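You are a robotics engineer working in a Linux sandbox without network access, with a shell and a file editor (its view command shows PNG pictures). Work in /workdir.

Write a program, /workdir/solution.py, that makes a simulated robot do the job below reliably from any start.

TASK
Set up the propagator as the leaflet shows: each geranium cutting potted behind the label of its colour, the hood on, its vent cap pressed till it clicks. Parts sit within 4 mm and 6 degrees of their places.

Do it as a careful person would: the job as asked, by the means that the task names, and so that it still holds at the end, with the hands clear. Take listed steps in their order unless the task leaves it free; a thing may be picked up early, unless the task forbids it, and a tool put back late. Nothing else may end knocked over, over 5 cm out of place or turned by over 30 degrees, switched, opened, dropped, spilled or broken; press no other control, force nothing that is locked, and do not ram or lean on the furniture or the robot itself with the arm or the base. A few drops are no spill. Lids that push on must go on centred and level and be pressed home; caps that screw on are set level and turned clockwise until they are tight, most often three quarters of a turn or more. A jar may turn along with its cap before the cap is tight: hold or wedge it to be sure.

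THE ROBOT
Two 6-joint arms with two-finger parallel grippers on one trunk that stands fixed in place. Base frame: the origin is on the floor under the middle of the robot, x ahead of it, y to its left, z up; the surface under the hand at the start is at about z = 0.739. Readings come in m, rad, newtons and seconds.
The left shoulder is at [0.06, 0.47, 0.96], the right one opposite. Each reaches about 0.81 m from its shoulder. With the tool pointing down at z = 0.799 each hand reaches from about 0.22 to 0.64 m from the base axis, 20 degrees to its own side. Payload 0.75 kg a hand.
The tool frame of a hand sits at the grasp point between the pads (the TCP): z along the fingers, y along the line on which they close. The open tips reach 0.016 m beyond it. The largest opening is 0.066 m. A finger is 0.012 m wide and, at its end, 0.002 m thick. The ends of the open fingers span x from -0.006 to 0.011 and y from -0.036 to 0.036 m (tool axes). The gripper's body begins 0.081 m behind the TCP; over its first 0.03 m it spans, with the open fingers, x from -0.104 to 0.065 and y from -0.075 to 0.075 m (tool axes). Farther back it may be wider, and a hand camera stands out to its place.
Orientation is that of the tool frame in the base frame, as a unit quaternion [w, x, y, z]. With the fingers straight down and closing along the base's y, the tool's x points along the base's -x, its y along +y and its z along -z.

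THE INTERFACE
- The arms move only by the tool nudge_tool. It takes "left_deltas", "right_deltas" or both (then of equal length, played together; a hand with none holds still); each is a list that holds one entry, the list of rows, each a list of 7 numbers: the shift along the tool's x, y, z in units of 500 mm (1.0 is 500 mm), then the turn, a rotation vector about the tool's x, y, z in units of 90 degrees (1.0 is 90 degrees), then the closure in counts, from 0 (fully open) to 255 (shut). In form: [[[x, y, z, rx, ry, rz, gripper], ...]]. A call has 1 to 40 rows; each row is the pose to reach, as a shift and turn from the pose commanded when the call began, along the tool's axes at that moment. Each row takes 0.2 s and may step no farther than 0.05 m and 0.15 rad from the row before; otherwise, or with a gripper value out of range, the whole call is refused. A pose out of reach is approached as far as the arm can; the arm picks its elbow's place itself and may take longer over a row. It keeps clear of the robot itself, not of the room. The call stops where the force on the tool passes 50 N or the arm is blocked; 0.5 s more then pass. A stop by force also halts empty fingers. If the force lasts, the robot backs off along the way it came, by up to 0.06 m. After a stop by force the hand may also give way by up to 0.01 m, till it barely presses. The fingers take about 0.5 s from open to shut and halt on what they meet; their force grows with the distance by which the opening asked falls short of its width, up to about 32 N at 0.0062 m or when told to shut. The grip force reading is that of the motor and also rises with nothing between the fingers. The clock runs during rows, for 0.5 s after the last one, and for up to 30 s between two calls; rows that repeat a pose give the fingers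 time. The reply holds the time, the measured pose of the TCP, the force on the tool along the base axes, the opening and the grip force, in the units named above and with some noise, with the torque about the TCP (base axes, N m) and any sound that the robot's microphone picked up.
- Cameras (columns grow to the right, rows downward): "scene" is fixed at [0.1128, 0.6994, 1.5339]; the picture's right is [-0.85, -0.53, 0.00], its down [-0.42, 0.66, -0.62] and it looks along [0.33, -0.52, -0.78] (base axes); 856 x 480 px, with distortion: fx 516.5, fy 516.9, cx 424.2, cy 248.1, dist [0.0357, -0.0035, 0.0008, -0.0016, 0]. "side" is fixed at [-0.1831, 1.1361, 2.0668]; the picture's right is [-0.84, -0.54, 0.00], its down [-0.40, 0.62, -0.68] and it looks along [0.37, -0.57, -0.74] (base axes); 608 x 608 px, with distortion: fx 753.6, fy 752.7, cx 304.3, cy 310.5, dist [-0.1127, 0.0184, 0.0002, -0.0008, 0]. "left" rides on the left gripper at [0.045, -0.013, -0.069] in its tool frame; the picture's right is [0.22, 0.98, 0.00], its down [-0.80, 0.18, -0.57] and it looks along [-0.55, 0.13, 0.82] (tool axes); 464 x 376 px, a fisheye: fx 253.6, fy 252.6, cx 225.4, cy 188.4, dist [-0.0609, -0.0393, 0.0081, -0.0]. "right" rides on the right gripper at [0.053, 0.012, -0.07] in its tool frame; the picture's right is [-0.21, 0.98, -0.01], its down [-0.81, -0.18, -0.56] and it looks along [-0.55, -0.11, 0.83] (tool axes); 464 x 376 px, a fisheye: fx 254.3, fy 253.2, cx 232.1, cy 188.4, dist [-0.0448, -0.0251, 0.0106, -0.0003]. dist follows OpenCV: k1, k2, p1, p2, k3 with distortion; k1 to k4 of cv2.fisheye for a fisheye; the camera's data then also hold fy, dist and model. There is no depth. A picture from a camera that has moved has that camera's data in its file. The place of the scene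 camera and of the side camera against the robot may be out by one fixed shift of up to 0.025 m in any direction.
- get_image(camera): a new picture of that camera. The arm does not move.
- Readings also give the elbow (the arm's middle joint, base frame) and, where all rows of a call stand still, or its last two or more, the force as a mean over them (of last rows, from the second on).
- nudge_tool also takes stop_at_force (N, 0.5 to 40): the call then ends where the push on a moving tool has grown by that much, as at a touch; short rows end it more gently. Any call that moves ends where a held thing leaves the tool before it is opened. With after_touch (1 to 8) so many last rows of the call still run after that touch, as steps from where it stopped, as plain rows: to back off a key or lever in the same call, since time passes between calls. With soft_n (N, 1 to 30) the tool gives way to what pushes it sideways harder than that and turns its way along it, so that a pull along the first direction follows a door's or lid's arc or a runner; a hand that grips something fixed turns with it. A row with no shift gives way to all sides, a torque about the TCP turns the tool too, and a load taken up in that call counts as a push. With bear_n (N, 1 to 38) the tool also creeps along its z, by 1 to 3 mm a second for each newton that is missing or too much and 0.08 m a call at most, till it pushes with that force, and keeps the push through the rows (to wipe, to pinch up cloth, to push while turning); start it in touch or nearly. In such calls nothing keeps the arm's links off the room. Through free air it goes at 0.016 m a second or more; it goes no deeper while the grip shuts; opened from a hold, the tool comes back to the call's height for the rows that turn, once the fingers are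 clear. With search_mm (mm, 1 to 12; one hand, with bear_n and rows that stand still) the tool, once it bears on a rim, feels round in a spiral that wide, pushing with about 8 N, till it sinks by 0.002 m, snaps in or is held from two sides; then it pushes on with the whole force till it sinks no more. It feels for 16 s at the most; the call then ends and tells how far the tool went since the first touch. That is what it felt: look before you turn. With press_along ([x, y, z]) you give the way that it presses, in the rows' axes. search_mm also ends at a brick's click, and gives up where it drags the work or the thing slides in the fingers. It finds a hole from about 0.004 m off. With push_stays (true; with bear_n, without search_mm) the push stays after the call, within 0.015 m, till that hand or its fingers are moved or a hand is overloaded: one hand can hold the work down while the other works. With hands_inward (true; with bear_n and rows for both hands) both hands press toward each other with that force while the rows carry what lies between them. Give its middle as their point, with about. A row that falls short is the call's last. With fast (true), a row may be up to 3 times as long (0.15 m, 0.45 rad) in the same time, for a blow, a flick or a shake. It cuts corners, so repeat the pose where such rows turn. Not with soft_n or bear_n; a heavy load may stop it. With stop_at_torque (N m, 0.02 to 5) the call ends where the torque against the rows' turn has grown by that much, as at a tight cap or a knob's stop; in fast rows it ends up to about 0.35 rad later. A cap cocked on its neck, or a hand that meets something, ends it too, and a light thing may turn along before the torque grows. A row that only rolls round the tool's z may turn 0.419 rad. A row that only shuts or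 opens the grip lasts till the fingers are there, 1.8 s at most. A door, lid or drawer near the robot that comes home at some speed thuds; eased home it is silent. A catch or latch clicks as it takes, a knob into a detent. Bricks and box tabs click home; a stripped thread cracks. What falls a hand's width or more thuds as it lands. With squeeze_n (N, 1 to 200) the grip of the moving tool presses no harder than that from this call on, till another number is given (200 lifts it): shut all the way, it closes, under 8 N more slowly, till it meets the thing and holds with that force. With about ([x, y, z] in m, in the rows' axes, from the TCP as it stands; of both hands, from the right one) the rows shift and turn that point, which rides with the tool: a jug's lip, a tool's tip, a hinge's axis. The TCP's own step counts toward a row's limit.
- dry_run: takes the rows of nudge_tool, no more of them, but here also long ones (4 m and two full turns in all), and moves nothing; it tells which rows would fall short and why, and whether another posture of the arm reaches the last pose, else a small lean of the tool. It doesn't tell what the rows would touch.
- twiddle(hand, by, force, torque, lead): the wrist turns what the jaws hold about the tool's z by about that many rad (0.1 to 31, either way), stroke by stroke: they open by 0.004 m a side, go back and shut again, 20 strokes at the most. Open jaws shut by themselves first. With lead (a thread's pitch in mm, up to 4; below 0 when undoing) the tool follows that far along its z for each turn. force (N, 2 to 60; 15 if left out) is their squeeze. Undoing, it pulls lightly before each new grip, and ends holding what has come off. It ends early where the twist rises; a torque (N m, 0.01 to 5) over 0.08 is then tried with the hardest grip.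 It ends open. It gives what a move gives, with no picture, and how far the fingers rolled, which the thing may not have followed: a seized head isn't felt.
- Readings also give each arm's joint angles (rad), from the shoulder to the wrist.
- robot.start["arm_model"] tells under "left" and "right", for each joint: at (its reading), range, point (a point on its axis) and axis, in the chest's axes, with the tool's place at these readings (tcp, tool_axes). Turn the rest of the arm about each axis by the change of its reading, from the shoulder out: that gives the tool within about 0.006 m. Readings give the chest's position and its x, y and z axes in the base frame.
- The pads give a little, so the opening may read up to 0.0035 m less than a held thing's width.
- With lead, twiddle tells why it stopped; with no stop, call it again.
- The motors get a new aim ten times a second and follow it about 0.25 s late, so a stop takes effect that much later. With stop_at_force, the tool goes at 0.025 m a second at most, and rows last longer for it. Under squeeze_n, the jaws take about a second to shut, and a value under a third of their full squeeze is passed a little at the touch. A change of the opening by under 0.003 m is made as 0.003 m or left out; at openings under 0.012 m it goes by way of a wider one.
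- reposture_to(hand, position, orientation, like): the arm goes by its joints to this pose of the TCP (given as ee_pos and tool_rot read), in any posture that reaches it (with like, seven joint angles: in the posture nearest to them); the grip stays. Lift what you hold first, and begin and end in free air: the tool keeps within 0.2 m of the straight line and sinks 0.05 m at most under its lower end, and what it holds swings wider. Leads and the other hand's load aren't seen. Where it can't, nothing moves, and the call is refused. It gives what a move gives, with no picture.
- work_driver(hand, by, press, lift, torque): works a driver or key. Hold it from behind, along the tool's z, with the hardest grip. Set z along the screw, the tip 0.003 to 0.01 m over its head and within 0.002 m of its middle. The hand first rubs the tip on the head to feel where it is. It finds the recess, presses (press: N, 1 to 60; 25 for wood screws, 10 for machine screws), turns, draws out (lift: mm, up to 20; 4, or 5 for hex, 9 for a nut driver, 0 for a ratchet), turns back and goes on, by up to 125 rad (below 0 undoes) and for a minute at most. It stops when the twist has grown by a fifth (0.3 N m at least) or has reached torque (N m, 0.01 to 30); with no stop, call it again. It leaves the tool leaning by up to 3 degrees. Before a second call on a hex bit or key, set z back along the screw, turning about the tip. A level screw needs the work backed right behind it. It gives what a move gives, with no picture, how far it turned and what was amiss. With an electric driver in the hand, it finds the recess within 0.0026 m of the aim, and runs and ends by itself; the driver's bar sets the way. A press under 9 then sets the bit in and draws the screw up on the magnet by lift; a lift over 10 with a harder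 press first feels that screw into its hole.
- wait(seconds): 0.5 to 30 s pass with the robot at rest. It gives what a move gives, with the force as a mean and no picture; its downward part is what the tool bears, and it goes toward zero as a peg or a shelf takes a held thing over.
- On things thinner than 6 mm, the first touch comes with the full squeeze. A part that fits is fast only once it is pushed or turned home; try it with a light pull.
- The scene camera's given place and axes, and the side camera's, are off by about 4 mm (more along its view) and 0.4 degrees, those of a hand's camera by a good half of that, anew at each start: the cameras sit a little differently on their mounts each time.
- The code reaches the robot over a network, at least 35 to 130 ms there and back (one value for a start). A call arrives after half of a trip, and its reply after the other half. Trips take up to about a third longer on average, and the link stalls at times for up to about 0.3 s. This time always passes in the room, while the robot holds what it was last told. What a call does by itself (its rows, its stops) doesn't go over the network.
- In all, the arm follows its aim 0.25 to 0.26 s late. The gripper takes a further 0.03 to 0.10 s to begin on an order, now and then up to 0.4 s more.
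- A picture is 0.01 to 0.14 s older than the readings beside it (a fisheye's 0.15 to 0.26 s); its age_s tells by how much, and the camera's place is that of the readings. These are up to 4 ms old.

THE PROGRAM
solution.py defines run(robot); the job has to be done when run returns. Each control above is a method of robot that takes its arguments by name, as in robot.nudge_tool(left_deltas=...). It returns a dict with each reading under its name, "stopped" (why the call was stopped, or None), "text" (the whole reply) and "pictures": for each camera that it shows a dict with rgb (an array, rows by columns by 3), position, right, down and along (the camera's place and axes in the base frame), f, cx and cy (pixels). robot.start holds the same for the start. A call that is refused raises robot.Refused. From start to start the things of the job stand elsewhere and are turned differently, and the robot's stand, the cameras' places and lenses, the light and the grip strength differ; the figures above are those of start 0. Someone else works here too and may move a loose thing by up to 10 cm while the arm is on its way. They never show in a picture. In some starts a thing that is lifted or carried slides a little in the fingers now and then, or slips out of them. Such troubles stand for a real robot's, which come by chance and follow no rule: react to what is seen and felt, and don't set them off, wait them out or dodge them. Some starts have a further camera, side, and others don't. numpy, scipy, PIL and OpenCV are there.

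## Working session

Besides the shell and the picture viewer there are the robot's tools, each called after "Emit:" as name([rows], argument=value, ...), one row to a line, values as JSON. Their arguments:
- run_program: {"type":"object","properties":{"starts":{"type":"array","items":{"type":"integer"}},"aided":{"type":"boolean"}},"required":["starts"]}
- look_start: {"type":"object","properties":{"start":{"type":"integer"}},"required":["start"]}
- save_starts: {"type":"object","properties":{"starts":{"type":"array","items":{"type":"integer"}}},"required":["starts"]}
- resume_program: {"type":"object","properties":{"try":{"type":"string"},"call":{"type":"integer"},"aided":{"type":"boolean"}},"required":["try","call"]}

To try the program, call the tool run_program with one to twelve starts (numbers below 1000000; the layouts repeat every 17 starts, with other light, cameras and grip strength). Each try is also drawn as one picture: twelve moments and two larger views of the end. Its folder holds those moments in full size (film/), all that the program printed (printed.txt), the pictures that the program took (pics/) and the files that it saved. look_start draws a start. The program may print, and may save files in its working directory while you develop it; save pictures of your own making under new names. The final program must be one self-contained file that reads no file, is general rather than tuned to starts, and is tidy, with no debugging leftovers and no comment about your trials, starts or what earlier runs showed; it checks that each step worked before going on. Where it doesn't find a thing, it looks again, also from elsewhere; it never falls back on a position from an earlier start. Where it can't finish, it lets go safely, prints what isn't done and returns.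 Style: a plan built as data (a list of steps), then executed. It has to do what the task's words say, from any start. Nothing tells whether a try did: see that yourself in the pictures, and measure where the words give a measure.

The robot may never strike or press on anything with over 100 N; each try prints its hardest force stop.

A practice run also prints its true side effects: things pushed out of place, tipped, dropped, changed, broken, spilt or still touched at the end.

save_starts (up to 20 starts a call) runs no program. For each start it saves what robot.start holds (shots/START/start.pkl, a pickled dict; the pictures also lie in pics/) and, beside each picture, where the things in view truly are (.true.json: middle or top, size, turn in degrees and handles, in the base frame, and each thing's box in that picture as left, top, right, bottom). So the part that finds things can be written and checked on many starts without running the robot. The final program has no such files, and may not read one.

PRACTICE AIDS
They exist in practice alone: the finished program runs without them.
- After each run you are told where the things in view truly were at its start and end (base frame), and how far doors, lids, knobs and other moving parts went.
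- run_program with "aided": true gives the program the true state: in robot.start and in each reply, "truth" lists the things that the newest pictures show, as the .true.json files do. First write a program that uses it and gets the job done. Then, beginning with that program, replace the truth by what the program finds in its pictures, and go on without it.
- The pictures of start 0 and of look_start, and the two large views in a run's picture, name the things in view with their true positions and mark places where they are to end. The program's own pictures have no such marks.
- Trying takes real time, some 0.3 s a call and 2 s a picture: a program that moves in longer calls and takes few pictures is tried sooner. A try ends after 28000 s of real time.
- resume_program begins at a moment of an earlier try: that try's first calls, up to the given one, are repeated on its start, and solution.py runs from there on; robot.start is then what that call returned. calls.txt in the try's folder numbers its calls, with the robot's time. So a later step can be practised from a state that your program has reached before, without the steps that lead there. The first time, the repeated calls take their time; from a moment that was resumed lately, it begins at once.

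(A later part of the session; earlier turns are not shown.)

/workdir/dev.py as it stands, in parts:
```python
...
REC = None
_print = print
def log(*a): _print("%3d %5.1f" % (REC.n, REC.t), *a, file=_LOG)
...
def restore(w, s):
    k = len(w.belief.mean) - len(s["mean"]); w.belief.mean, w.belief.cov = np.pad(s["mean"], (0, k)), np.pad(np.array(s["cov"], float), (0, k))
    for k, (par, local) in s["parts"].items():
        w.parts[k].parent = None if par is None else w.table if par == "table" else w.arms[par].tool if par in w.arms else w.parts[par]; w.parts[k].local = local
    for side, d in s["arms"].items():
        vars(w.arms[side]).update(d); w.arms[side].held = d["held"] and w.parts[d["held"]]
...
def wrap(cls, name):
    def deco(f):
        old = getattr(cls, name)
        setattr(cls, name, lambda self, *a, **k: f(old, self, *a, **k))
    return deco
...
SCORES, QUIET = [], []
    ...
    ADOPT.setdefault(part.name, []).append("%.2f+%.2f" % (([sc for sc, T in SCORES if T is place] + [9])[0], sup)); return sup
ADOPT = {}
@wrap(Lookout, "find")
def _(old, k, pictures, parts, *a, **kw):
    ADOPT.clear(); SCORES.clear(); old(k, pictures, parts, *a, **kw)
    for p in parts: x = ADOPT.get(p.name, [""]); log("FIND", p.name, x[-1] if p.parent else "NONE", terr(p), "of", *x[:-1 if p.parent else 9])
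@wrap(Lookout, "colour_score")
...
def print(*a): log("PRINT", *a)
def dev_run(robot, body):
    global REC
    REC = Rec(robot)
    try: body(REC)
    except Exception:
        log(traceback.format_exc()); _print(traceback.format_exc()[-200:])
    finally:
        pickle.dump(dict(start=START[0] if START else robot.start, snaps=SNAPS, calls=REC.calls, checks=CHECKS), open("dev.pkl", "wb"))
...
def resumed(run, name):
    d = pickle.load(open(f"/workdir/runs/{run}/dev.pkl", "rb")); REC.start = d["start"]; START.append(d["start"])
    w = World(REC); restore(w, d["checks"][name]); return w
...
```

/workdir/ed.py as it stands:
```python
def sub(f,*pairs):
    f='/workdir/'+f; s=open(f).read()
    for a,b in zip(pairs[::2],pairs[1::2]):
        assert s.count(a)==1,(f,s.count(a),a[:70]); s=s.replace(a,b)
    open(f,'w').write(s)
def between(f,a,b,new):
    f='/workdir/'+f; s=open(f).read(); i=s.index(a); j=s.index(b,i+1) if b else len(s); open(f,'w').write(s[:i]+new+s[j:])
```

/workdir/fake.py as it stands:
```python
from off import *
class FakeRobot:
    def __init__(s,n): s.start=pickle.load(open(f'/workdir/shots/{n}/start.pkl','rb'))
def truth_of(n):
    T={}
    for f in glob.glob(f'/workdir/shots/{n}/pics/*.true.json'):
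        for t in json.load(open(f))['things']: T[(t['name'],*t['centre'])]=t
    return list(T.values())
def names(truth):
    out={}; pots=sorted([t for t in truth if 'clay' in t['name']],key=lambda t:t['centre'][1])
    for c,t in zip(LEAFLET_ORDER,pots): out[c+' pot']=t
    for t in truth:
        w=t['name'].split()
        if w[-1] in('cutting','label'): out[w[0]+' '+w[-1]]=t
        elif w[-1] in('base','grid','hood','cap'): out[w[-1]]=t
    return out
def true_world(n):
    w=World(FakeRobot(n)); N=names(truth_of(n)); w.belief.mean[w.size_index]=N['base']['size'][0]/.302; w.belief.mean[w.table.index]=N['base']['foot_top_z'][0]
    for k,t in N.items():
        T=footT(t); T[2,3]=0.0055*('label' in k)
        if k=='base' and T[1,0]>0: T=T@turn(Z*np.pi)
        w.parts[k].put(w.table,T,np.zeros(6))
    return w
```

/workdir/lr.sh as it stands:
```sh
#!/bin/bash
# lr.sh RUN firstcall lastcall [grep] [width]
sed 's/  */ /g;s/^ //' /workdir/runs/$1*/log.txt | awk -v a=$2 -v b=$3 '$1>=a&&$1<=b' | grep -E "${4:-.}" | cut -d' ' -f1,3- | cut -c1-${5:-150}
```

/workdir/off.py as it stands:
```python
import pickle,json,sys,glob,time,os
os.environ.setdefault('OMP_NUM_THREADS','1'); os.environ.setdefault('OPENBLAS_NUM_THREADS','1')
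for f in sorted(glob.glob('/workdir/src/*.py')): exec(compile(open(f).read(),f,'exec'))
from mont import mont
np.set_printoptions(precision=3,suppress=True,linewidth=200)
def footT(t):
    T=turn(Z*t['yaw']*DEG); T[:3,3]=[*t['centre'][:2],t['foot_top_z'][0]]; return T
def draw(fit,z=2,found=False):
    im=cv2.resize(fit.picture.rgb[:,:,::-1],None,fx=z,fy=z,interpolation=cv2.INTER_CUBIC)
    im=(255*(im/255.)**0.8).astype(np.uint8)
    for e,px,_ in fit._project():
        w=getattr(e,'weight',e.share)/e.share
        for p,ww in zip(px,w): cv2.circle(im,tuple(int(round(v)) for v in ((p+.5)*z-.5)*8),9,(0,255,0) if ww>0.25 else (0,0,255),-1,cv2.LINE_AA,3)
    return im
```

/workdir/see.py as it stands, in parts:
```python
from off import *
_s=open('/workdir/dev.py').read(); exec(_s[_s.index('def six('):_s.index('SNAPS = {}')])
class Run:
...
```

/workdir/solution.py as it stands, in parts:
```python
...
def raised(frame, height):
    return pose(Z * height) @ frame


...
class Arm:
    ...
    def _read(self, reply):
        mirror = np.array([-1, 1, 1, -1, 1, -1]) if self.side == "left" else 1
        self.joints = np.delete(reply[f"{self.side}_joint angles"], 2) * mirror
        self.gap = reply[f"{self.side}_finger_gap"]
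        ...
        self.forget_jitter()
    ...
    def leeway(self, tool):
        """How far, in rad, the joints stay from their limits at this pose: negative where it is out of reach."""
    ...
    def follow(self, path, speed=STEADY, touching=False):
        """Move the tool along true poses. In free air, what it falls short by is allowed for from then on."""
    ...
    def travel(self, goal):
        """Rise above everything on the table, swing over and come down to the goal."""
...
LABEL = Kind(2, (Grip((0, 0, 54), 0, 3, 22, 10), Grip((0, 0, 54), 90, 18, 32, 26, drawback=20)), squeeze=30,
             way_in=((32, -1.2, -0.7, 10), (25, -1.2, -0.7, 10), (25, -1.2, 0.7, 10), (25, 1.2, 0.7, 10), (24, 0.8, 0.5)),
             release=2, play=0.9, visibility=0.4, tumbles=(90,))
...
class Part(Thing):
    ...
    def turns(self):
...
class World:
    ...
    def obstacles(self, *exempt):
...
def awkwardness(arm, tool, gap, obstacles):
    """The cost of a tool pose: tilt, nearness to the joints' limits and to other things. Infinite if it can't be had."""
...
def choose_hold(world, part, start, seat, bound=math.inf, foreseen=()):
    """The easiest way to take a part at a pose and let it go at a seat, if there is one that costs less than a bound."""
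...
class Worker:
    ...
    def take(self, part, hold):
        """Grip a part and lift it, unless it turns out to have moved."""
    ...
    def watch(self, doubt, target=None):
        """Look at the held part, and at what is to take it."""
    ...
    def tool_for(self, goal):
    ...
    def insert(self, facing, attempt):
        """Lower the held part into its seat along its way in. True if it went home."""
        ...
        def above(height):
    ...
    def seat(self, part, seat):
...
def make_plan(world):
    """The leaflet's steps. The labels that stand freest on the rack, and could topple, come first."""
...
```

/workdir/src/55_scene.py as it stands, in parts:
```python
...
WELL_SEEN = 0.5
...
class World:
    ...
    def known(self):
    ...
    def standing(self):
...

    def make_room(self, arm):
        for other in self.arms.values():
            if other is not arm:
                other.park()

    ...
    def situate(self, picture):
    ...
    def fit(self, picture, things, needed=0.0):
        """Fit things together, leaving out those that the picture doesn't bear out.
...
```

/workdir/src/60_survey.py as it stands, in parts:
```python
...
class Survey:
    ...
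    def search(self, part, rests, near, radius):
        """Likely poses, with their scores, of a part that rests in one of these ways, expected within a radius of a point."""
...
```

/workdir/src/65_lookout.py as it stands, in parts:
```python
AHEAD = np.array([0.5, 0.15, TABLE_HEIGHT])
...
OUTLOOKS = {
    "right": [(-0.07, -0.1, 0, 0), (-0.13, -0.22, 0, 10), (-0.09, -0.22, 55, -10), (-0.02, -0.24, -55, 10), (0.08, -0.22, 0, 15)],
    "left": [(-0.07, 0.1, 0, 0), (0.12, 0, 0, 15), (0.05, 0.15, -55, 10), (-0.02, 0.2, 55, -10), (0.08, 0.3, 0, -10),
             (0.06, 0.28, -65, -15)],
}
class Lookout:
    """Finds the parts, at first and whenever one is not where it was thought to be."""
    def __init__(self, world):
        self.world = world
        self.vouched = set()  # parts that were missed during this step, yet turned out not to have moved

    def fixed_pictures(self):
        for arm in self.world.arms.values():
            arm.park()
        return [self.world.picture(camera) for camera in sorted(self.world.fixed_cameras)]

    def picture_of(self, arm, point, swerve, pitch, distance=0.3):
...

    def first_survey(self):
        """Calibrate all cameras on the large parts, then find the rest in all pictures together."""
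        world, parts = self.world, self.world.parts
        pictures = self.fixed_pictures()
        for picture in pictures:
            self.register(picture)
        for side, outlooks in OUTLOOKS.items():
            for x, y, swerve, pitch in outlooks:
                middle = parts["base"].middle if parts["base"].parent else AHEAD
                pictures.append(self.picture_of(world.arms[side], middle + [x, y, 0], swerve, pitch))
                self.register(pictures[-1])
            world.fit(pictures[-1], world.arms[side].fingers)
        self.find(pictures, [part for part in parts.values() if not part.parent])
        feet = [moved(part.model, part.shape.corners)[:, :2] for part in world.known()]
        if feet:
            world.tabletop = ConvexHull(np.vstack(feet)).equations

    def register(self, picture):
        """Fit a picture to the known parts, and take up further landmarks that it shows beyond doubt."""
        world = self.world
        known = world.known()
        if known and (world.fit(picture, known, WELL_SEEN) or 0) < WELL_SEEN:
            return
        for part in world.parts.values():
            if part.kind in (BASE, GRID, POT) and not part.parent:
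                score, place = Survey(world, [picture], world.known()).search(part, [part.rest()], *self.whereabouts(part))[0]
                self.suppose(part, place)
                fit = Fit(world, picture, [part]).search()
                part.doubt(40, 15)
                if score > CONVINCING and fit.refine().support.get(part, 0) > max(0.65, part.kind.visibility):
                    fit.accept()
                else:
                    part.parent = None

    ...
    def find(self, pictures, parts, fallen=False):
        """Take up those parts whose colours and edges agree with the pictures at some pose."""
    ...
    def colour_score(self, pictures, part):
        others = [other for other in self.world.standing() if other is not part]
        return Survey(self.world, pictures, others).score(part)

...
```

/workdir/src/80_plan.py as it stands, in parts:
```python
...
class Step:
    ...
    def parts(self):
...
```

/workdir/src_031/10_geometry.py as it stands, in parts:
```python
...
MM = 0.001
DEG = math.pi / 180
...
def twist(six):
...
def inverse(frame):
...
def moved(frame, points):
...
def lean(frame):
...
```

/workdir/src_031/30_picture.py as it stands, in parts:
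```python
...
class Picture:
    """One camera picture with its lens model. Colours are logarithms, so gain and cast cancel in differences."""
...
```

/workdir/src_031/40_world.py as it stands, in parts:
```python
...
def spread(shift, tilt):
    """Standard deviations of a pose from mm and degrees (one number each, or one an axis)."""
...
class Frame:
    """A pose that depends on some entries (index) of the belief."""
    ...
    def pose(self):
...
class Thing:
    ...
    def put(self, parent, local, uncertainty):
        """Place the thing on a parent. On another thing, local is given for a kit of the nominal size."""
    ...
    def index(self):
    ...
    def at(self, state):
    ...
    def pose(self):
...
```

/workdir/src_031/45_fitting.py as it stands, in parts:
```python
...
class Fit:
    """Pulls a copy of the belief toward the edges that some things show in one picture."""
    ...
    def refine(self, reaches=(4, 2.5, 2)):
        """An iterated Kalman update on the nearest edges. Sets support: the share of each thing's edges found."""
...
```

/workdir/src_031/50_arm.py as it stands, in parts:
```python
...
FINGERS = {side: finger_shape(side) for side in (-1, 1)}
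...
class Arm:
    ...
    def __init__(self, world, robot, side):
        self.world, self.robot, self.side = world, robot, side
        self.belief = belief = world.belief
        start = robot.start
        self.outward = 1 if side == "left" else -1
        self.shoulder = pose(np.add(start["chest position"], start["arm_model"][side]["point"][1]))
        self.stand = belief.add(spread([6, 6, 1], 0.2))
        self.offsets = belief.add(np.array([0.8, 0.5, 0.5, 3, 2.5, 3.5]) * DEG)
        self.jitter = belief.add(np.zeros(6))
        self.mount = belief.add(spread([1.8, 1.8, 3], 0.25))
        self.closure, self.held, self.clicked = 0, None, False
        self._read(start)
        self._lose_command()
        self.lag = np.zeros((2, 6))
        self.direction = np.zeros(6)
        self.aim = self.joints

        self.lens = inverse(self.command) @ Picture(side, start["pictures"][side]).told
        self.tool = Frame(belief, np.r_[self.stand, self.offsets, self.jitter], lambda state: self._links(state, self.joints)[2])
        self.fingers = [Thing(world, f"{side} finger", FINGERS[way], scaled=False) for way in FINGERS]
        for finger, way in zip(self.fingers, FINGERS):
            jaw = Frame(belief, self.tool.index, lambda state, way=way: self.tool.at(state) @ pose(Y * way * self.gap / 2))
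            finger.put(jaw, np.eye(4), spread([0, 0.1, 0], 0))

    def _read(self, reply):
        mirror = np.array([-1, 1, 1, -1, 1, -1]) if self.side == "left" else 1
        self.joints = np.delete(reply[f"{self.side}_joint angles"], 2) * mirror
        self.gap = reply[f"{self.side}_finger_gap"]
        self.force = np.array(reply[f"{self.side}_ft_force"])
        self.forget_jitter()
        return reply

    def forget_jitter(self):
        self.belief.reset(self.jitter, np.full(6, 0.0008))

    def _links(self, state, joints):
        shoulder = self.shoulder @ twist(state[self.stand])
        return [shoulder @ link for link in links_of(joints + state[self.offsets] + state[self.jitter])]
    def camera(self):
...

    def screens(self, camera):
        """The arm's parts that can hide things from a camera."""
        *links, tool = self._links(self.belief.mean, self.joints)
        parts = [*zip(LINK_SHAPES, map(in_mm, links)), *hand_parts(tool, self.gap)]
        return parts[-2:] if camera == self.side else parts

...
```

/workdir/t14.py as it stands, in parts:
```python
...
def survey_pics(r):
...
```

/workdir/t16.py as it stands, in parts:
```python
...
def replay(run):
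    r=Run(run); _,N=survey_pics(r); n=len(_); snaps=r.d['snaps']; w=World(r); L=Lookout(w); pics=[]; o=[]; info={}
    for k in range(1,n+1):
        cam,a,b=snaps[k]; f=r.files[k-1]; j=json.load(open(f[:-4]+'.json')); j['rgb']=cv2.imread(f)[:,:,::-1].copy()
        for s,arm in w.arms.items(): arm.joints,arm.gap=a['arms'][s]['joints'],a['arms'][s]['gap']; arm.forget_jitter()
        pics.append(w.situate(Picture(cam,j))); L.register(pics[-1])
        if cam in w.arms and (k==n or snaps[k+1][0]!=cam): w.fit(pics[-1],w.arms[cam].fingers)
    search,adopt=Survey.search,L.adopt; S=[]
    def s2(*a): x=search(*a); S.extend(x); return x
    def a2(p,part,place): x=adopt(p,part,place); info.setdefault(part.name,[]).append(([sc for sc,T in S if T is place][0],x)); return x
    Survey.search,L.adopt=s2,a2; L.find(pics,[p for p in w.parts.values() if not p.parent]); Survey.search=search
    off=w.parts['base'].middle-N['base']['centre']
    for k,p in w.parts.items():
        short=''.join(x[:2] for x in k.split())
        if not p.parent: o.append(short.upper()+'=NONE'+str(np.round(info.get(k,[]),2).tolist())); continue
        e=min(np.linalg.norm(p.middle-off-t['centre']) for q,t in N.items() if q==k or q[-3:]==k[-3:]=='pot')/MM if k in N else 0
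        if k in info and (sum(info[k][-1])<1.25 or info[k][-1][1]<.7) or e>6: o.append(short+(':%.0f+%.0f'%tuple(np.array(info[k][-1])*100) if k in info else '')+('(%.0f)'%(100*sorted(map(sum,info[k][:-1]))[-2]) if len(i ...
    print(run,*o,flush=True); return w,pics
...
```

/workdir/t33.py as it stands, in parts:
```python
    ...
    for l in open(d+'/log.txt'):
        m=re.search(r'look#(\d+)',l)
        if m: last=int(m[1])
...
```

```bash
cd /workdir && cat > t32.py <<'E'
# first calibration in several picture orders
from t14 import *
def load(run):
    r=Run(run); _,N=survey_pics(r); n=len(_); snaps=r.d['snaps']; w=World(r); L=Lookout(w)
    pics=[w.situate(Picture(c,r.start['pictures'][c])) for c in sorted(w.fixed_cameras)]
    fs=[w.fit(w.situate(Picture(s,r.start['pictures'][s])),a.fingers) for s,a in w.arms.items()]
    for k in range(1,n+1):
        cam,a,b=snaps[k]; f=r.files[k-1]; j=json.load(open(f[:-4]+'.json')); j['rgb']=cv2.imread(f)[:,:,::-1].copy()
        for s,arm in w.arms.items(): arm.joints,arm.gap=a['arms'][s]['joints'],a['arms'][s]['gap']
        pics.append(w.situate(Picture(cam,j)))
    return r,N,w,L,pics,fs
def attempt(w,L,order,blank):
    w.belief.mean,w.belief.cov=map(np.copy,blank)
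    for p in w.parts.values(): p.parent=None
    for q in order:
        for a in w.arms.values(): a.forget_jitter()
        L.register(q)
    tot=collections.defaultdict(lambda:np.zeros(2))
    for q in order:
        for a in w.arms.values(): a.forget_jitter()
        f=Fit(w,q,w.known()).refine((2,))
        for t,e in f.edges.items(): tot[q.name,t.name]+=np.array([f.support[t],1])*e.share.sum()
    return tot
if __name__=='__main__':
  for a in sys.argv[2:]:
    for d in sorted(glob.glob(f'runs/{a}*')):
        if not os.path.exists(d+'/dev.pkl'): continue
        r,N,w,L,pics,fs=load(os.path.basename(d)); blank=w.belief.mean.copy(),w.belief.cov.copy(); o=[]
        fin=r.d['snaps'][max(r.d['snaps'])][1]['mean']
        o.append('fing %.2f %.2f dm %.1f'%(*fs,max(abs(fin[x.mount[:3]]-blank[0][x.mount[:3]]).max() for x in w.arms.values())/MM))
        rng=np.random.default_rng(0); t=time.process_time()
        for k in range(int(sys.argv[1])):
            tot=attempt(w,L,[pics[i] for i in rng.permutation(len(pics))] if k else pics,blank)
            E=np.array([min((p.middle-t['centre'] for q,t in N.items() if q==p.name or q[-3:]==p.name[-3:]=='pot'),key=np.linalg.norm) for p in w.known()])/MM
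            s=sum(tot.values()); worst=min((v[0]+30)/(v[1]+30) for v in tot.values())
            o.append('%s%.0f/%.0f/e%.0f'%('n%d:'%len(E) if len(E)!=6 else '',100*s[0]/s[1],100*worst,np.ptp(E,axis=0).max()))
        print(d[5:],*o,'%.0fs'%(time.process_time()-t),flush=True)
E
(timeout 560 python t32.py 5 032 > v/o1.txt 2>&1 &) ; timeout 560 python t32.py 5 029 > v/o2.txt 2>&1; sleep 15; cat v/o1.txt v/o2.txt
```

```text
032_start103 fing 0.78 0.99 dm 1.4 95/80/e2 95/80/e2 95/80/e1 94/80/e2 94/80/e1 16s
032_start104 fing 1.00 1.00 dm 0.4 96/92/e1 96/93/e1 96/92/e1 96/92/e1 84/25/e19 15s
032_start105 fing 0.75 0.90 dm 1.1 95/86/e2 95/86/e1 95/85/e1 95/86/e1 94/86/e1 14s
032_start108 fing 0.88 0.88 dm 0.5 95/84/e2 95/84/e2 95/82/e2 95/85/e2 95/83/e2 15s
032_start113 fing 0.99 0.75 dm 4.0 94/84/e1 95/84/e1 95/84/e1 94/84/e1 92/84/e1 14s
032_start115 fing 0.99 0.94 dm 0.6 94/84/e2 94/84/e2 94/85/e2 94/84/e2 92/79/e3 13s
032_start116 fing 0.96 0.90 dm 1.2 95/87/e2 95/86/e2 95/87/e2 95/87/e2 97/90/e2 13s
032_start117 fing 0.79 0.88 dm 0.6 95/89/e2 95/89/e2 94/90/e2 95/90/e3 95/91/e1 15s
029_start32 fing 0.99 0.99 dm 0.9 95/89/e2 95/89/e2 96/89/e2 95/88/e2 95/83/e1 13s
029_start44 fing 0.94 0.92 dm 0.5 96/91/e2 97/93/e2 97/94/e2 97/90/e2 97/93/e2 17s
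029_start54 fing 0.78 0.99 dm 1.1 95/85/e1 95/85/e1 95/85/e1 95/85/e1 96/87/e1 13s
029_start56 fing 0.89 1.00 dm 1.0 96/87/e2 96/87/e2 96/88/e2 97/89/e2 96/88/e1 13s
029_start59 fing 0.99 0.99 dm 0.5 97/92/e2 97/92/e3 97/92/e2 97/92/e2 97/92/e2 13s
029_start65 fing 0.89 0.96 dm 1.5 94/74/e2 93/74/e2 93/74/e2 94/74/e2 94/74/e2 13s
029_start69 fing 0.88 0.97 dm 1.2 93/82/e3 94/84/e3 94/85/e3 93/83/e3 94/83/e2 13s
029_start70 fing 0.89 0.93 dm 0.9 96/89/e1 96/89/e1 96/89/e1 96/89/e1 96/89/e1 13s
```

```bash
cd /workdir && python - <<'E'
from ed import *
between('src/65_lookout.py','    def first_survey','    def register','''    def first_survey(self):
        """Calibrate all cameras on the large parts, then find the rest in all pictures together."""
        world, base = self.world, self.world.parts["base"]
        pictures = [*map(world.picture, sorted(world.fixed_cameras)), *self.fixed_pictures()]
        self.calibrate(pictures)
        for side, outlooks in OUTLOOKS.items():
            for x, y, swerve, pitch in outlooks:
                middle = base.middle if base.parent else AHEAD
                pictures.append(self.picture_of(world.arms[side], middle + [x, y, 0], swerve, pitch))
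                self.register(pictures[-1])
        dice = np.random.default_rng(0)
        orders = [pictures, pictures[::-1], *(dice.permutation(pictures) for _ in range(3))]
        self.calibrate(max(orders, key=self.calibrate))
        for side, picture in {each.name: each for each in pictures if each.name in world.arms}.items():
            world.fit(picture, world.arms[side].fingers_in(picture))
        self.find(pictures, [part for part in world.parts.values() if not part.parent])
        feet = [moved(part.model, part.shape.corners)[:, :2] for part in world.known()]
        if feet:
            world.tabletop = ConvexHull(np.vstack(feet)).equations

    def calibrate(self, pictures):
        """Register pictures from scratch and tell how well they then agree. An early mismatch spoils the later fits."""
        world = self.world
        world.belief.mean, world.belief.cov = map(np.copy, self.blank)
        for part in world.parts.values():
            part.parent = None
        for picture in pictures:
            self.register(picture)
        world.forget_jitter()
        fits = [Fit(world, picture, world.known()).refine((2,)) for picture in pictures]
        return sum((fit.support[part] - WELL_SEEN) * edges.share.sum() for fit in fits for part, edges in fit.edges.items())

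''')
sub('src/65_lookout.py','''        self.vouched = set()''','''        self.blank = world.belief.mean.copy(), world.belief.cov.copy()
        self.vouched = set()''',
'''        known = world.known()
        if known and''','''        known = world.known()
        world.forget_jitter()
        if known and''',
'''            for arm in self.world.arms.values():
                arm.forget_jitter()
''','''            self.world.forget_jitter()
''',
'''others = [other for other in self.world.standing() if other is not part]''','''others = [other for other in self.world.known() if other is not part]''')
sub('src/55_scene.py','''    def make_room(self, arm):''','''    def forget_jitter(self):
        for arm in self.arms.values():
            arm.forget_jitter()

    def make_room(self, arm):''')
between('src/50_arm.py','        for finger, way in zip(self.fingers, FINGERS):','    def _read','\n')
sub('src/50_arm.py','''    def screens(self, camera):''','''    def fingers_in(self, picture):
        """The fingers, placed as they were when the hand's camera took a picture."""
        tool = Frame(self.belief, picture.camera.index,
                     lambda state: picture.camera.at(state) @ inverse(self.lens @ twist(state[self.mount])))
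        for finger, way in zip(self.fingers, FINGERS):
            finger.put(tool, pose(Y * way * self.gap / 2), spread([0, 0.1, 0], 0))
        return self.fingers

    def screens(self, camera):''')
E
python - <<'E'
import re
s=open('/workdir/t16.py').read()
a=s.index("    for k in range(1,n+1):"); b=s.index("    search,adopt=")
s=s[:a]+'''    if [snaps[k][0] for k in range(1,n+1)].count('scene')==1: pics=[w.situate(Picture(c,r.start['pictures'][c])) for c in sorted(w.fixed_cameras)]
    for k in range(1,n+1):
        cam,a,b=snaps[k]; f=r.files[k-1]; j=json.load(open(f[:-4]+'.json')); j['rgb']=cv2.imread(f)[:,:,::-1].copy()
        for s,arm in w.arms.items(): arm.joints,arm.gap=a['arms'][s]['joints'],a['arms'][s]['gap']; arm.forget_jitter()
        pics.append(w.situate(Picture(cam,j)))
    dice=np.random.default_rng(0); orders=[pics,pics[::-1],*(dice.permutation(pics) for _ in range(3))]; sc=list(map(L.calibrate,orders)); L.calibrate(orders[np.argmax(sc)]); o.append(str(np.int_(sc)))
    for s,q in {q.name:q for q in pics if q.name in w.arms}.items(): o.append('%.2f'%w.fit(q,w.arms[s].fingers_in(q)))
'''+s[b:]
open('/workdir/t16.py','w').write(s)
s=open('/workdir/dev.py').read()
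s=s.replace('''ADOPT = {}
''','''ADOPT = {}
@wrap(Lookout, "calibrate")
def _(old, k, pictures):
    QUIET.append(1); x = old(k, pictures); QUIET.pop(); log("CALIB look#%d" % REC.pics, round(x), len(k.world.known())); return x
''')
open('/workdir/dev.py','w').write(s)
E
(timeout 560 python t16.py 032_start10 > v/o1.txt 2>&1 &) ; timeout 560 python t16.py 032_start11 > v/o2.txt 2>&1; sleep 15; cat v/o1.txt v/o2.txt; cat rs.sh rs2.sh ex12.py
```

```text
032_start103 [1813 1805 1735 1738 1798] 0.82 0.96 ho:45+77(113)
032_start104 [2238 2241 2239 2230 2244] 0.96 0.97 ho:43+77(119)
032_start105 [1753 1758 1698 1699 1686] 0.86 0.94 ra:49+62(108)
032_start108 [1750 1762 1754 1754 1753] 0.92 1.00 ho:43+82(117)
886 MB
032_start113 [1843 1849 1850 1850 1800] 0.88 1.00 ho:44+72(104) ca:54+70(65)
032_start115 [1883 1988 1913 1915 1984] 0.88 0.93 ho:38+77(107) ra:52+51(100)
032_start116 [1845 1847 1835 1837 1802] 0.93 1.00 ho:32+72(102)
032_start117 [1919 1930 1922 1890 1919] 0.92 0.96 ho:43+78(107)
910 MB
# rs.sh RUN "step" "['more steps']"
cd /workdir; (cat src/*.py dev.py; echo; echo "RUN, STEP, MORE = '$1', '$2', ${3:-[]}"; cat ex11.py) > solution.py
cd /workdir; (cat src/*.py dev.py; echo; echo "RUN, STEP, NUM = '$1', '$2', $3"; cat ex12.py) > solution.py
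def insert(self, leading, stages, gainz):
    world, arm, seat = self.world, self.hold.arm, self.hold.seat
    part, kind = arm.held, arm.held.kind
    foot = part.shape.corners[part.shape.corners[:, 2] < 1] * MM * world.size
    pivot = np.r_[leading * foot[:, :2].max(0), 0]
    def goal(height, along=0.0, across=0.0, cant_along=0.0, cant_across=0.0):
        cant = np.cross(Z, np.r_[leading * (cant_along, cant_across), 0]) * DEG
        place = np.r_[leading * (along, across), height] * MM * world.size
        return seat.pose(world) @ pose(place + pivot, rotation(cant)) @ pose(-pivot)
    trim, out = np.zeros(3), []
    def move(speed, *stages):
        goals = [goal(*s) for s in stages]
        arm.follow([pose(trim) @ self.tool_for(each) for each in goals], speed, touching=True)
        c = (moved(inverse(seat.pose(world)) @ part.pose, pivot) - pivot) / MM * np.r_[leading, 1]
        out.append("%.0f,%.0f,%.0f/%.0f" % (*c, (T("clear hood")["foot_top_z"][0] - T("propagator base")["foot_top_z"][0]) / MM - 40 * world.size))
        return moved(part.pose, pivot) - moved(goals[-1], pivot)
    hover, *sweep = stages
    for gain in (0.7, 0.5, 0.4):
        miss = move(GENTLE, (hover[0] + 14, *hover[1:]), hover); trim -= gain * miss
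        if abs(miss).max() < 2.5 * MM: break
    out[:] = out[-1:]
    for s in sweep: trim[2] -= min(gainz * move(CREEP, s)[2], 2.5 * MM)
    move(GENTLE, (0,))
    return " ".join(out)
T = lambda n: [t for t in REC.calls[-1][2]["truth"] if t["name"] == n][0]
def body(robot):
    w = resumed(RUN, STEP); w.tabletop = np.array([[0, 0, 1]])
    for a in w.arms.values(): a._read(robot.r.start)
    k = Worker(w); plan = make_plan(w); names = list(map(str, plan)); part, seat = plan[names.index(STEP)].arguments
    while not k.hold: k.take(part, choose_hold(w, part, part.pose, seat))
    arm = k.hold.arm; above = lambda h: k.tool_for(raised(seat.pose(w), h * MM)); arm.travel(above(41))
    for i in range(NUM):
        k.watch(2.5 if i else 1.5, seat.parent)
        b0 = np.array(T("propagator base")["centre"]); c = CORNERS[i % 4]; d = seat.pose(w)[:2, :2] @ c
        out = insert(k, c, HOOD.way_in, 0.7)
        h, b = T("clear hood"), T("propagator base")
        log("TRY", "FN"[int(d[0] < 0)] + "LR"[int(d[1] < 0)], out, "true", np.subtract(h["centre"], b["centre"]) / MM, h["tilt"], "base", ((b["centre"] - b0) / MM)[:2])
        arm.follow([raised(arm.tool.pose, 0.02), above(41)])
def run(robot): dev_run(robot, body)
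```

```bash
cd /workdir; cat > ex13.py <<'E'
STATES = [("032_start113", "seat white label"), ("032_start104", "seat purple label"), ("032_start105", "seat red label"), ("032_start116", "seat pink label")]
WAYS = dict(
    A=((32, -1.2, -0.7, 10), (25, -1.2, -0.7, 10), (25, -1.2, 0.7, 10), (25, 1.2, 0.7, 10), (24, 0.8, 0.5)),
    B=((32, -1.5, -0.5, 10), (25.5, -1.5, -0.5, 10), (25.5, -1.5, 3, 10), (25.5, -1.5, -3, 10), (25.5, -1.5, 1, 10), (25, 2.5, 0, 10), (24, 1, 0)),
    C=((32, -1.5, -1.2, 10), (25.5, -1.5, -1.2, 10), (25.5, -1.5, 3, 10), (25, 2.5, 1.5, 10), (24, 1, 0.5)))
LABEL_LIFTS = (0, 0)
T = lambda n: [t for t in REC.truth if t["name"] == n][0]
def body(robot):
    def off(s):
        d = pickle.load(open(f"/workdir/runs/{s[0]}/dev.pkl", "rb"))
        return abs(abs(d["checks"][s[1]]["arms"]["left"]["joints"]) - abs(np.delete(robot.r.start["left_joint angles"], 2))).sum()
    RUN, STEP = min(STATES, key=off)
    w = resumed(RUN, STEP); w.tabletop = np.array([[0, 0, 1]])
    for a in w.arms.values(): a._read(robot.r.start)
    k = Worker(w); plan = make_plan(w); names = list(map(str, plan)); part, seat = plan[names.index(STEP)].arguments
    while not k.hold: k.take(part, choose_hold(w, part, part.pose, seat))
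    arm = k.hold.arm; above = lambda h, f: k.tool_for(raised(seat.pose(w), h * MM) @ f); obstacles = w.obstacles(part, seat.parent)
    f = min(part.turns(), key=lambda f: (awkwardness(arm, above(2, f), 0.01, obstacles), -arm.leeway(above(2, f))))
    arm.travel(above(62, f)); res = {}
    for i in range(8):
        for name, way in WAYS.items():
            object.__setattr__(LABEL, "way_in", way)
            k.watch(2, seat.parent); b0 = w.parts["base"].middle
            ok = k.insert(f, i % 2); res[name] = res.get(name, "") + "01"[ok]
            arm.follow([raised(arm.tool.pose, 0.03), above(62, f)])
    _print(RUN, res)
def run(robot): dev_run(robot, body)
E
cat src/*.py dev.py ex13.py > solution.py; for s in "113 white" "104 purple" "105 red" "116 pink"; do set -- $s; grep "CHECKPOINT seat $2 label" runs/032_start$1/log.txt; done
```

```text
347 585.0 === CHECKPOINT seat white label
382 685.7 === CHECKPOINT seat purple label
425 754.6 === CHECKPOINT seat red label
379 701.7 === CHECKPOINT seat pink label
```

Emit:
resume_program(try="032_start113", call=347, aided=true)

```text
start 113: the program ran to its end; ended at 1194 s after 346 calls; force stops 0; side effects: cut label1 is still touched; picture: runs/033_start113/film.png
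truly, at the start (base frame, m): propagator base middle [0.47, 0.264, 0.767], turned -93.0 degrees; pot grid middle [0.338, 0.278, 0.748], turned -93.0 degrees; clay pot middle [0.327, 0.462, 0.769], turned -95.0 degrees; red geranium cutting middle [0.345, 0.097, 0.792], turned -58.0 degrees; red plant label middle [0.536, 0.499, 0.778], turned 62.0 degrees; clay pot middle [0.379, 0.615, 0.769], turned -52.0 degrees; white geranium cutting middle [0.464, -0.004, 0.792], turned -7.0 degrees; white plant label middle [0.569, 0.632, 0.778], turned -110.0 degrees; clay pot middle [0.446, 0.476, 0.769], turned -101.0 degrees; pink geranium cutting middle [0.345, -0.073, 0.792], turned -54.0 degrees; pink plant label middle [0.536, 0.542, 0.778], turned -110.0 degrees; clay pot middle [0.437, 0.549, 0.769], turned -92.0 degrees; purple geranium cutting middle [0.494, 0.083, 0.792], turned -53.0 degrees; purple plant label middle [0.535, 0.585, 0.778], turned 74.0 degrees; clear hood middle [0.623, 0.299, 0.798], turned -89.0 degrees; vent cap middle [0.64, 0.121, 0.753], turned -86.0 degrees
truly, at the end (base frame, m): propagator base middle [0.469, 0.264, 0.767], turned -93.0 degrees; pot grid middle [0.47, 0.263, 0.774], turned -93.0 degrees; clay pot middle [0.486, 0.358, 0.776], turned -52.0 degrees; red geranium cutting middle [0.483, 0.359, 0.803], turned -117.0 degrees; red plant label middle [0.441, 0.36, 0.781], turned 87.0 degrees; clay pot middle [0.479, 0.231, 0.776], turned -132.0 degrees; white geranium cutting middle [0.485, 0.292, 0.803], turned 111.0 degrees; white plant label middle [0.438, 0.295, 0.841], turned 87.0 degrees; clay pot middle [0.483, 0.294, 0.776], turned -58.0 degrees; pink geranium cutting middle [0.476, 0.232, 0.803], turned 45.0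 degrees; pink plant label middle [0.433, 0.234, 0.781], turned 87.0 degrees; clay pot middle [0.475, 0.167, 0.776], turned -78.0 degrees; purple geranium cutting middle [0.478, 0.167, 0.803], turned -70.0 degrees; purple plant label middle [0.429, 0.17, 0.781], turned -93.0 degrees; clear hood middle [0.623, 0.299, 0.798], turned -89.0 degrees; vent cap middle [0.64, 0.121, 0.753], turned -86.0 degrees
032_start113 {'A': '01010000', 'B': '11100110', 'C': '11010001'}
```

Emit:
resume_program(try="032_start104", call=382, aided=true)

```text
start 104: the program ran to its end; ended at 1355 s after 349 calls; force stops 0; side effects: cut label3 is still touched; picture: runs/034_start104/film.png
truly, at the start (base frame, m): propagator base middle [0.464, 0.041, 0.754], turned -107.0 degrees; pot grid middle [0.318, 0.101, 0.736], turned 88.0 degrees; clay pot middle [0.323, 0.297, 0.756], turned -73.0 degrees; red geranium cutting middle [0.358, -0.245, 0.779], turned -78.0 degrees; red plant label middle [0.52, 0.389, 0.767], turned 125.0 degrees; clay pot middle [0.33, 0.394, 0.756], turned -100.0 degrees; white geranium cutting middle [0.407, -0.302, 0.779], turned -90.0 degrees; white plant label middle [0.532, 0.357, 0.767], turned 115.0 degrees; clay pot middle [0.439, 0.252, 0.756], turned -93.0 degrees; pink geranium cutting middle [0.45, -0.211, 0.779], turned -113.0 degrees; pink plant label middle [0.574, 0.324, 0.767], turned 101.0 degrees; clay pot middle [0.414, 0.328, 0.756], turned -80.0 degrees; purple geranium cutting middle [0.327, -0.085, 0.779], turned -99.0 degrees; purple plant label middle [0.586, 0.269, 0.767], turned 113.0 degrees; clear hood middle [0.616, 0.019, 0.786], turned -101.0 degrees; vent cap middle [0.536, -0.202, 0.741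], turned -103.0 degrees
truly, at the end (base frame, m): propagator base middle [0.462, 0.042, 0.754], turned -108.0 degrees; pot grid middle [0.461, 0.042, 0.762], turned -108.0 degrees; clay pot middle [0.501, 0.129, 0.764], turned -61.0 degrees; red geranium cutting middle [0.501, 0.127, 0.79], turned -2.0 degrees; red plant label middle [0.458, 0.143, 0.769], turned 72.0 degrees; clay pot middle [0.482, 0.069, 0.764], turned 21.0 degrees; white geranium cutting middle [0.482, 0.07, 0.79], turned -126.0 degrees; white plant label middle [0.438, 0.083, 0.769], turned 72.0 degrees; clay pot middle [0.444, -0.051, 0.764], turned -93.0 degrees; pink geranium cutting middle [0.464, 0.009, 0.79], turned -60.0 degrees; pink plant label middle [0.419, 0.022, 0.769], turned 72.0 degrees; clay pot middle [0.463, 0.009, 0.764], turned 66.0 degrees; purple geranium cutting middle [0.445, -0.053, 0.79], turned -98.0 degrees; purple plant label middle [0.398, -0.036, 0.839], turned 73.0 degrees; clear hood middle [0.616, 0.019, 0.786], turned -101.0 degrees; vent cap middle [0.536, -0.202, 0.741], turned -103.0 degrees
032_start104 {'A': '00000000', 'B': '01000000', 'C': '00000000'}
```

Emit:
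resume_program(try="032_start105", call=425, aided=true)

```text
start 105: the program ran to its end; ended at 1291 s after 318 calls; force stops 0; side effects: cut label0 is still touched; picture: runs/035_start105/film.png
truly, at the start (base frame, m): propagator base middle [0.501, 0.128, 0.769], turned -86.0 degrees; pot grid middle [0.356, 0.111, 0.75], turned -91.0 degrees; clay pot middle [0.33, 0.309, 0.772], turned -77.0 degrees; red geranium cutting middle [0.485, -0.154, 0.795], turned -123.0 degrees; red plant label middle [0.605, 0.401, 0.782], turned -133.0 degrees; clay pot middle [0.325, 0.464, 0.772], turned -55.0 degrees; white geranium cutting middle [0.424, -0.177, 0.795], turned -61.0 degrees; white plant label middle [0.535, 0.327, 0.782], turned 51.0 degrees; clay pot middle [0.459, 0.365, 0.772], turned -165.0 degrees; pink geranium cutting middle [0.434, -0.094, 0.795], turned -73.0 degrees; pink plant label middle [0.556, 0.372, 0.782], turned -123.0 degrees; clay pot middle [0.43, 0.452, 0.772], turned -85.0 degrees; purple geranium cutting middle [0.344, -0.085, 0.795], turned -105.0 degrees; purple plant label middle [0.627, 0.437, 0.782], turned 62.0 degrees; clear hood middle [0.652, 0.111, 0.802], turned -86.0 degrees; vent cap middle [0.632, -0.142, 0.755], turned -84.0 degrees
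truly, at the end (base frame, m): propagator base middle [0.499, 0.13, 0.769], turned -87.0 degrees; pot grid middle [0.498, 0.13, 0.778], turned -86.0 degrees; clay pot middle [0.513, 0.098, 0.779], turned -132.0 degrees; red geranium cutting middle [0.504, 0.226, 0.807], turned -23.0 degrees; red plant label middle [0.455, 0.229, 0.851], turned 92.0 degrees; clay pot middle [0.508, 0.164, 0.779], turned -140.0 degrees; white geranium cutting middle [0.507, 0.165, 0.807], turned -53.0 degrees; white plant label middle [0.535, 0.328, 0.782], turned 51.0 degrees; clay pot middle [0.516, 0.032, 0.779], turned 48.0 degrees; pink geranium cutting middle [0.512, 0.099, 0.807], turned 26.0 degrees; pink plant label middle [0.464, 0.095, 0.784], turned 93.0 degrees; clay pot middle [0.504, 0.23, 0.779], turned -137.0 degrees; purple geranium cutting middle [0.519, 0.032, 0.807], turned -64.0 degrees; purple plant label middle [0.468, 0.029, 0.784], turned -87.0 degrees; clear hood middle [0.652, 0.111, 0.802], turned -86.0 degrees; vent cap middle [0.632, -0.142, 0.755], turned -84.0 degrees
032_start105 {'A': '11111000', 'B': '11100100', 'C': '00010000'}
```

```bash
cd /workdir && cat > t34.py <<'E'
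from see import *
import re
for a in sys.argv[1:]:
  for d in sorted(glob.glob(f'runs/{a}*')):
    r=Run(os.path.basename(d)); w=r.w; last=None; print('##',d)
    for l in open(d+'/log.txt'):
        m=re.search(r'look#(\d+)',l)
        if m: last=int(m[1])
        m=re.search(r'INSERT (\w+) label (\w+) (.*)',l)
        if m:
            cam,s,b=r.d['snaps'][last]; restore(w,{**b,'cov':s['cov']}); T={t['name']:t for t in r.truths[last-1]}
            p,g=w.parts[m[1]+' label'],w.parts['grid']; t=T[m[1]+' plant label']
            off=g.middle-T['pot grid']['centre']; e=(p.middle-t['centre']-off)@g.pose[:3,:3]/MM
            tool=w.arms[cam].tool.pose; h=moved(inverse(tool),t['centre']+off)/MM
            print(int(m[2]=='True'),'err %.1f %.1f %.1f'%tuple(e),'tilt %.0f/%d'%(lean(p.pose)/DEG,t['tilt']),'inhand %.0f %.0f'%(h[0],h[2]),'end',re.sub(' +',' ',m[3]))
E
python t34.py 034 035 | awk 'NR<14||NR>24'
```

```text
## runs/034_start104
0 err 0.4 -0.2 -0.9 tilt 10/9 inhand 12 30 end [ 1.1 5.5 26.4]
0 err 1.1 0.5 -0.8 tilt 11/8 inhand 13 30 end [ 3.2 4.9 24.9]
0 err 0.6 0.7 -0.2 tilt 10/8 inhand 13 31 end [ 1.6 4.4 25.8]
0 err -0.2 1.6 -0.0 tilt 10/8 inhand 12 32 end [ 4.4 2.1 25.3]
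1 err -0.1 1.2 -1.5 tilt 10/8 inhand 12 31 end [-0.2 0.6 1.1]
0 err 1.4 1.4 -1.6 tilt 10/7 inhand 13 31 end [ 2.4 3.3 23.3]
0 err 1.5 0.2 -2.8 tilt 10/6 inhand 13 30 end [ 0.1 2.7 22.5]
0 err 1.5 0.8 -3.2 tilt 10/6 inhand 13 30 end [ 0.3 1. 22.2]
0 err 2.0 0.9 -4.1 tilt 10/6 inhand 13 30 end [-1.7 0.9 21.3]
0 err 3.2 1.7 -7.1 tilt 11/4 inhand 13 30 end [ 2.9 1.9 17.9]
0 err 3.8 0.9 -7.3 tilt 11/4 inhand 13 30 end [ 0.4 0.9 21. ]
0 err 3.6 1.6 -8.2 tilt 10/4 inhand 13 30 end [ 1.7 -0.3 17.7]
0 err 5.1 1.0 -10.4 tilt 10/3 inhand 13 30 end [ 1. 1.8 14.9]
## runs/035_start105
1 err 0.7 -0.7 -1.4 tilt 10/10 inhand 12 32 end [-0.2 1.5 1.4]
1 err -0.6 -1.0 -1.9 tilt 10/10 inhand 11 31 end [-0. 1.2 2.5]
0 err 0.3 0.2 -1.4 tilt 10/10 inhand 12 32 end [ 3.2 3.7 24.9]
1 err 1.1 -0.1 -2.1 tilt 10/10 inhand 12 31 end [0.2 0.2 1.3]
1 err 0.1 -0.4 -2.0 tilt 10/11 inhand 11 31 end [0.5 1.1 3. ]
0 err -0.1 0.4 -1.1 tilt 10/11 inhand 11 32 end [ 4.2 4.3 25.2]
1 err 1.6 1.0 -1.6 tilt 10/11 inhand 13 32 end [ 0. -0.5 2.1]
1 err 0.7 -0.6 -0.5 tilt 11/11 inhand 12 32 end [0.7 0.5 2. ]
0 err 0.0 -1.0 -2.0 tilt 10/9 inhand 11 31 end [ 4.4 6.4 26.4]
1 err 1.3 -0.0 -1.1 tilt 10/9 inhand 12 31 end [-0.2 -0.6 2. ]
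0 err 0.5 -0.2 -1.6 tilt 10/10 inhand 11 31 end [ 2.5 5.3 25.6]
1 err 1.1 0.4 -0.7 tilt 10/10 inhand 12 32 end [-0.2 0.1 1.5]
1 err -0.0 -0.0 -0.8 tilt 10/10 inhand 11 32 end [1. 0.3 3.3]
0 err 0.1 -0.1 -2.0 tilt 10/10 inhand 11 31 end [ 4.1 5.4 25.1]
0 err 1.7 0.8 -1.2 tilt 10/10 inhand 13 32 end [ 3.1 4.5 25. ]
0 err 1.7 0.4 -2.4 tilt 10/10 inhand 13 31 end [ 3.5 3.5 24.5]
1 err 1.9 -0.5 -3.2 tilt 10/10 inhand 13 30 end [-0.7 -0.2 0.5]
0 err 0.3 -0.9 -2.6 tilt 10/10 inhand 12 31 end [ 3.4 5.5 24.3]
0 err 0.6 -0.0 -3.1 tilt 10/10 inhand 12 31 end [ 1.5 7.4 24.3]
0 err 0.5 -1.0 -2.8 tilt 10/11 inhand 12 32 end [ 2.3 3.3 23.8]
0 err 1.5 -1.1 -2.9 tilt 10/11 inhand 13 32 end [ 2.6 4.2 22.6]
0 err 1.7 -0.1 -3.7 tilt 10/11 inhand 13 31 end [ 1.9 3.1 23. ]
0 err 0.6 -0.3 -3.8 tilt 10/11 inhand 12 31 end [ 2.7 3.4 22.7]
0 err 0.8 0.1 -5.1 tilt 10/12 inhand 12 30 end [ 1.3 3. 22.3]
```

```bash
cd /workdir && ./lr.sh 034 17 62 "move|INSERT" 120 | sed 's/move l //' ; python see.py 034 2 2 6 6r
```

```text
17 [406.2 -27.2 85.4] miss [ 1.5 0.4 -2.1 -0. 0.1 0.1] F [ 2.6 -1.9 3.1]
19 [404.2 -27.2 86.6] miss [-1.3 0.7 -1.6 0.5 0. -0.3] F [-1.8 1.8 2.8]
21 [405.9 -27.5 86.8] miss [ 1.4 1.9 -0.1 -0.1 -0.2 0.3] F [ 1.9 -2.7 2.5]
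23 [405.3 -27.8 79.7] miss [ 2. 2. 1.6 -0. -0. 0.4] F [-6.7 7.7 3.3]
24 [406.6 -28.2 78.8] miss [ 2.6 0.7 2.3 -0.2 0. 0.3] F [-8.4 10.2 4.1]
25 [407.3 -26.1 78.8] miss [ 4.1 0.9 2.4 -0.3 -0. 0.3] F [ 9.1 -9.6 -2.1]
26 [404.5 -34.1 77.1] miss [ 4. 1.3 3.3 -0.5 -0.2 0.5] F [-9.2 10.6 4. ]
27 [403.8 -34.7 70.2] miss [ 4.9 -0.7 10.9 -1. -0.6 0.5] F [-5.8 8.5 10.6]
27 INSERT purple label False [ 1.1 5.5 26.4]
28 [404.3 -33.8 116.8] miss [ 1.1 3.3 -3.8 0.4 0.3 0.3] F [-0.5 1.6 -5.2]
30 [406.6 -28. 85.6] miss [ 1.8 -0.2 3.1 -0. -0.4 -0.1] F [0.3 0.3 1.8]
32 [405.1 -28.3 83.6] miss [-0.5 -1.7 -0.3 -0.1 -0.2 -0.1] F [-2.4 1.6 1.9]
34 [406. -27.5 84.9] miss [ 0.8 -0. 0.1 0.1 -0.3 -0.2] F [-0.3 1.1 2.8]
36 [405.7 -27.9 79.2] miss [ 0.7 -1.9 1.7 -0.4 -0.3 0.2] F [ 5.5 -3.6 0.9]
37 [408.8 -28.8 78.3] miss [-1.3 -2.2 0.9 -0.2 -0.1 -0. ] F [-11.3 8.7 2.3]
38 [403.5 -27.2 78.6] miss [ 1.9 -2.5 1.5 -0.2 -0.1 -0. ] F [10.4 -8.5 -2.3]
39 [407. -28.3 78.3] miss [ 1.2 -0.4 0.1 -0.1 0.1 0.1] F [-9.4 8.6 2. ]
40 [407.2 -24.4 78.7] miss [ 0.9 -2.6 2.1 -0.3 -0.2 -0.1] F [ 8.4 -9.9 -2.6]
41 [404.4 -33.6 76. ] miss [ 2.7 -1.7 5.1 -0.9 -0.4 0.2] F [-7.1 9.4 3.5]
42 [404.1 -34.5 69.1] miss [ 3.5 -3.8 10.6 -1.2 -0.8 0. ] F [-7.9 10.2 7.9]
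42 INSERT purple label False [ 3.2 4.9 24.9]
43 [404.6 -35. 117. ] miss [ 0.1 -1.7 -1.1 -0.2 0.1 -0.1] F [-0.8 1.8 -4.4]
45 [406.3 -27.8 85.5] miss [ 1.3 1.2 0.9 0.1 -0. 0.2] F [ 0.9 -0.9 2.4]
47 [405.8 -28.5 85.3] miss [-1.3 0.3 0.2 -0.1 -0.1 -0.2] F [ 2.1 -2. 2.8]
49 [407.1 -28. 85.1] miss [-1.2 0.7 -2. 0.4 -0. -0.3] F [-3.6 3.6 2.5]
51 [407.4 -28.5 80.1] miss [-0.6 0.3 0.6 0. -0.2 -0.3] F [-8. 8.5 4.2]
52 [411.1 -29.7 79.3] miss [-1.8 1.1 -1.9 0.3 0.1 0.1] F [-10.1 8.5 0.6]
53 [410.9 -25.7 80.3] miss [ 1.9 0.7 2.7 -0.1 -0.4 0. ] F [ 8.2 -8.1 -2.9]
54 [407.1 -34.6 76.9] miss [ 1.6 0.7 3. -0.3 -0.2 0.5] F [-9.2 10.2 3.1]
55 [406.4 -35.3 70.1] miss [ 2.3 -1.2 10.5 -0.8 -0.7 0.3] F [-0.9 4.6 8.2]
55 INSERT purple label False [ 1.6 4.4 25.8]
56 [405.5 -34.6 116.9] miss [-0.3 1.4 1. 0.2 -0.2 0.2] F [-0.1 1.5 -3.5]
58 [408.8 -28.6 85.9] miss [ 0.5 -0.5 1.7 -0.2 -0.2 -0.1] F [ 3. -1.2 2.8]
60 [408.2 -27.8 84.6] miss [ 1.4 0.4 2.5 0. 0.1 -0. ] F [-2.5 2.8 2.2]
62 [408.2 -28.2 77.4] miss [ 1.2 -1.5 3.4 -0.3 -0.3 -0.1] F [ 3.3 -0.6 3. ]
```

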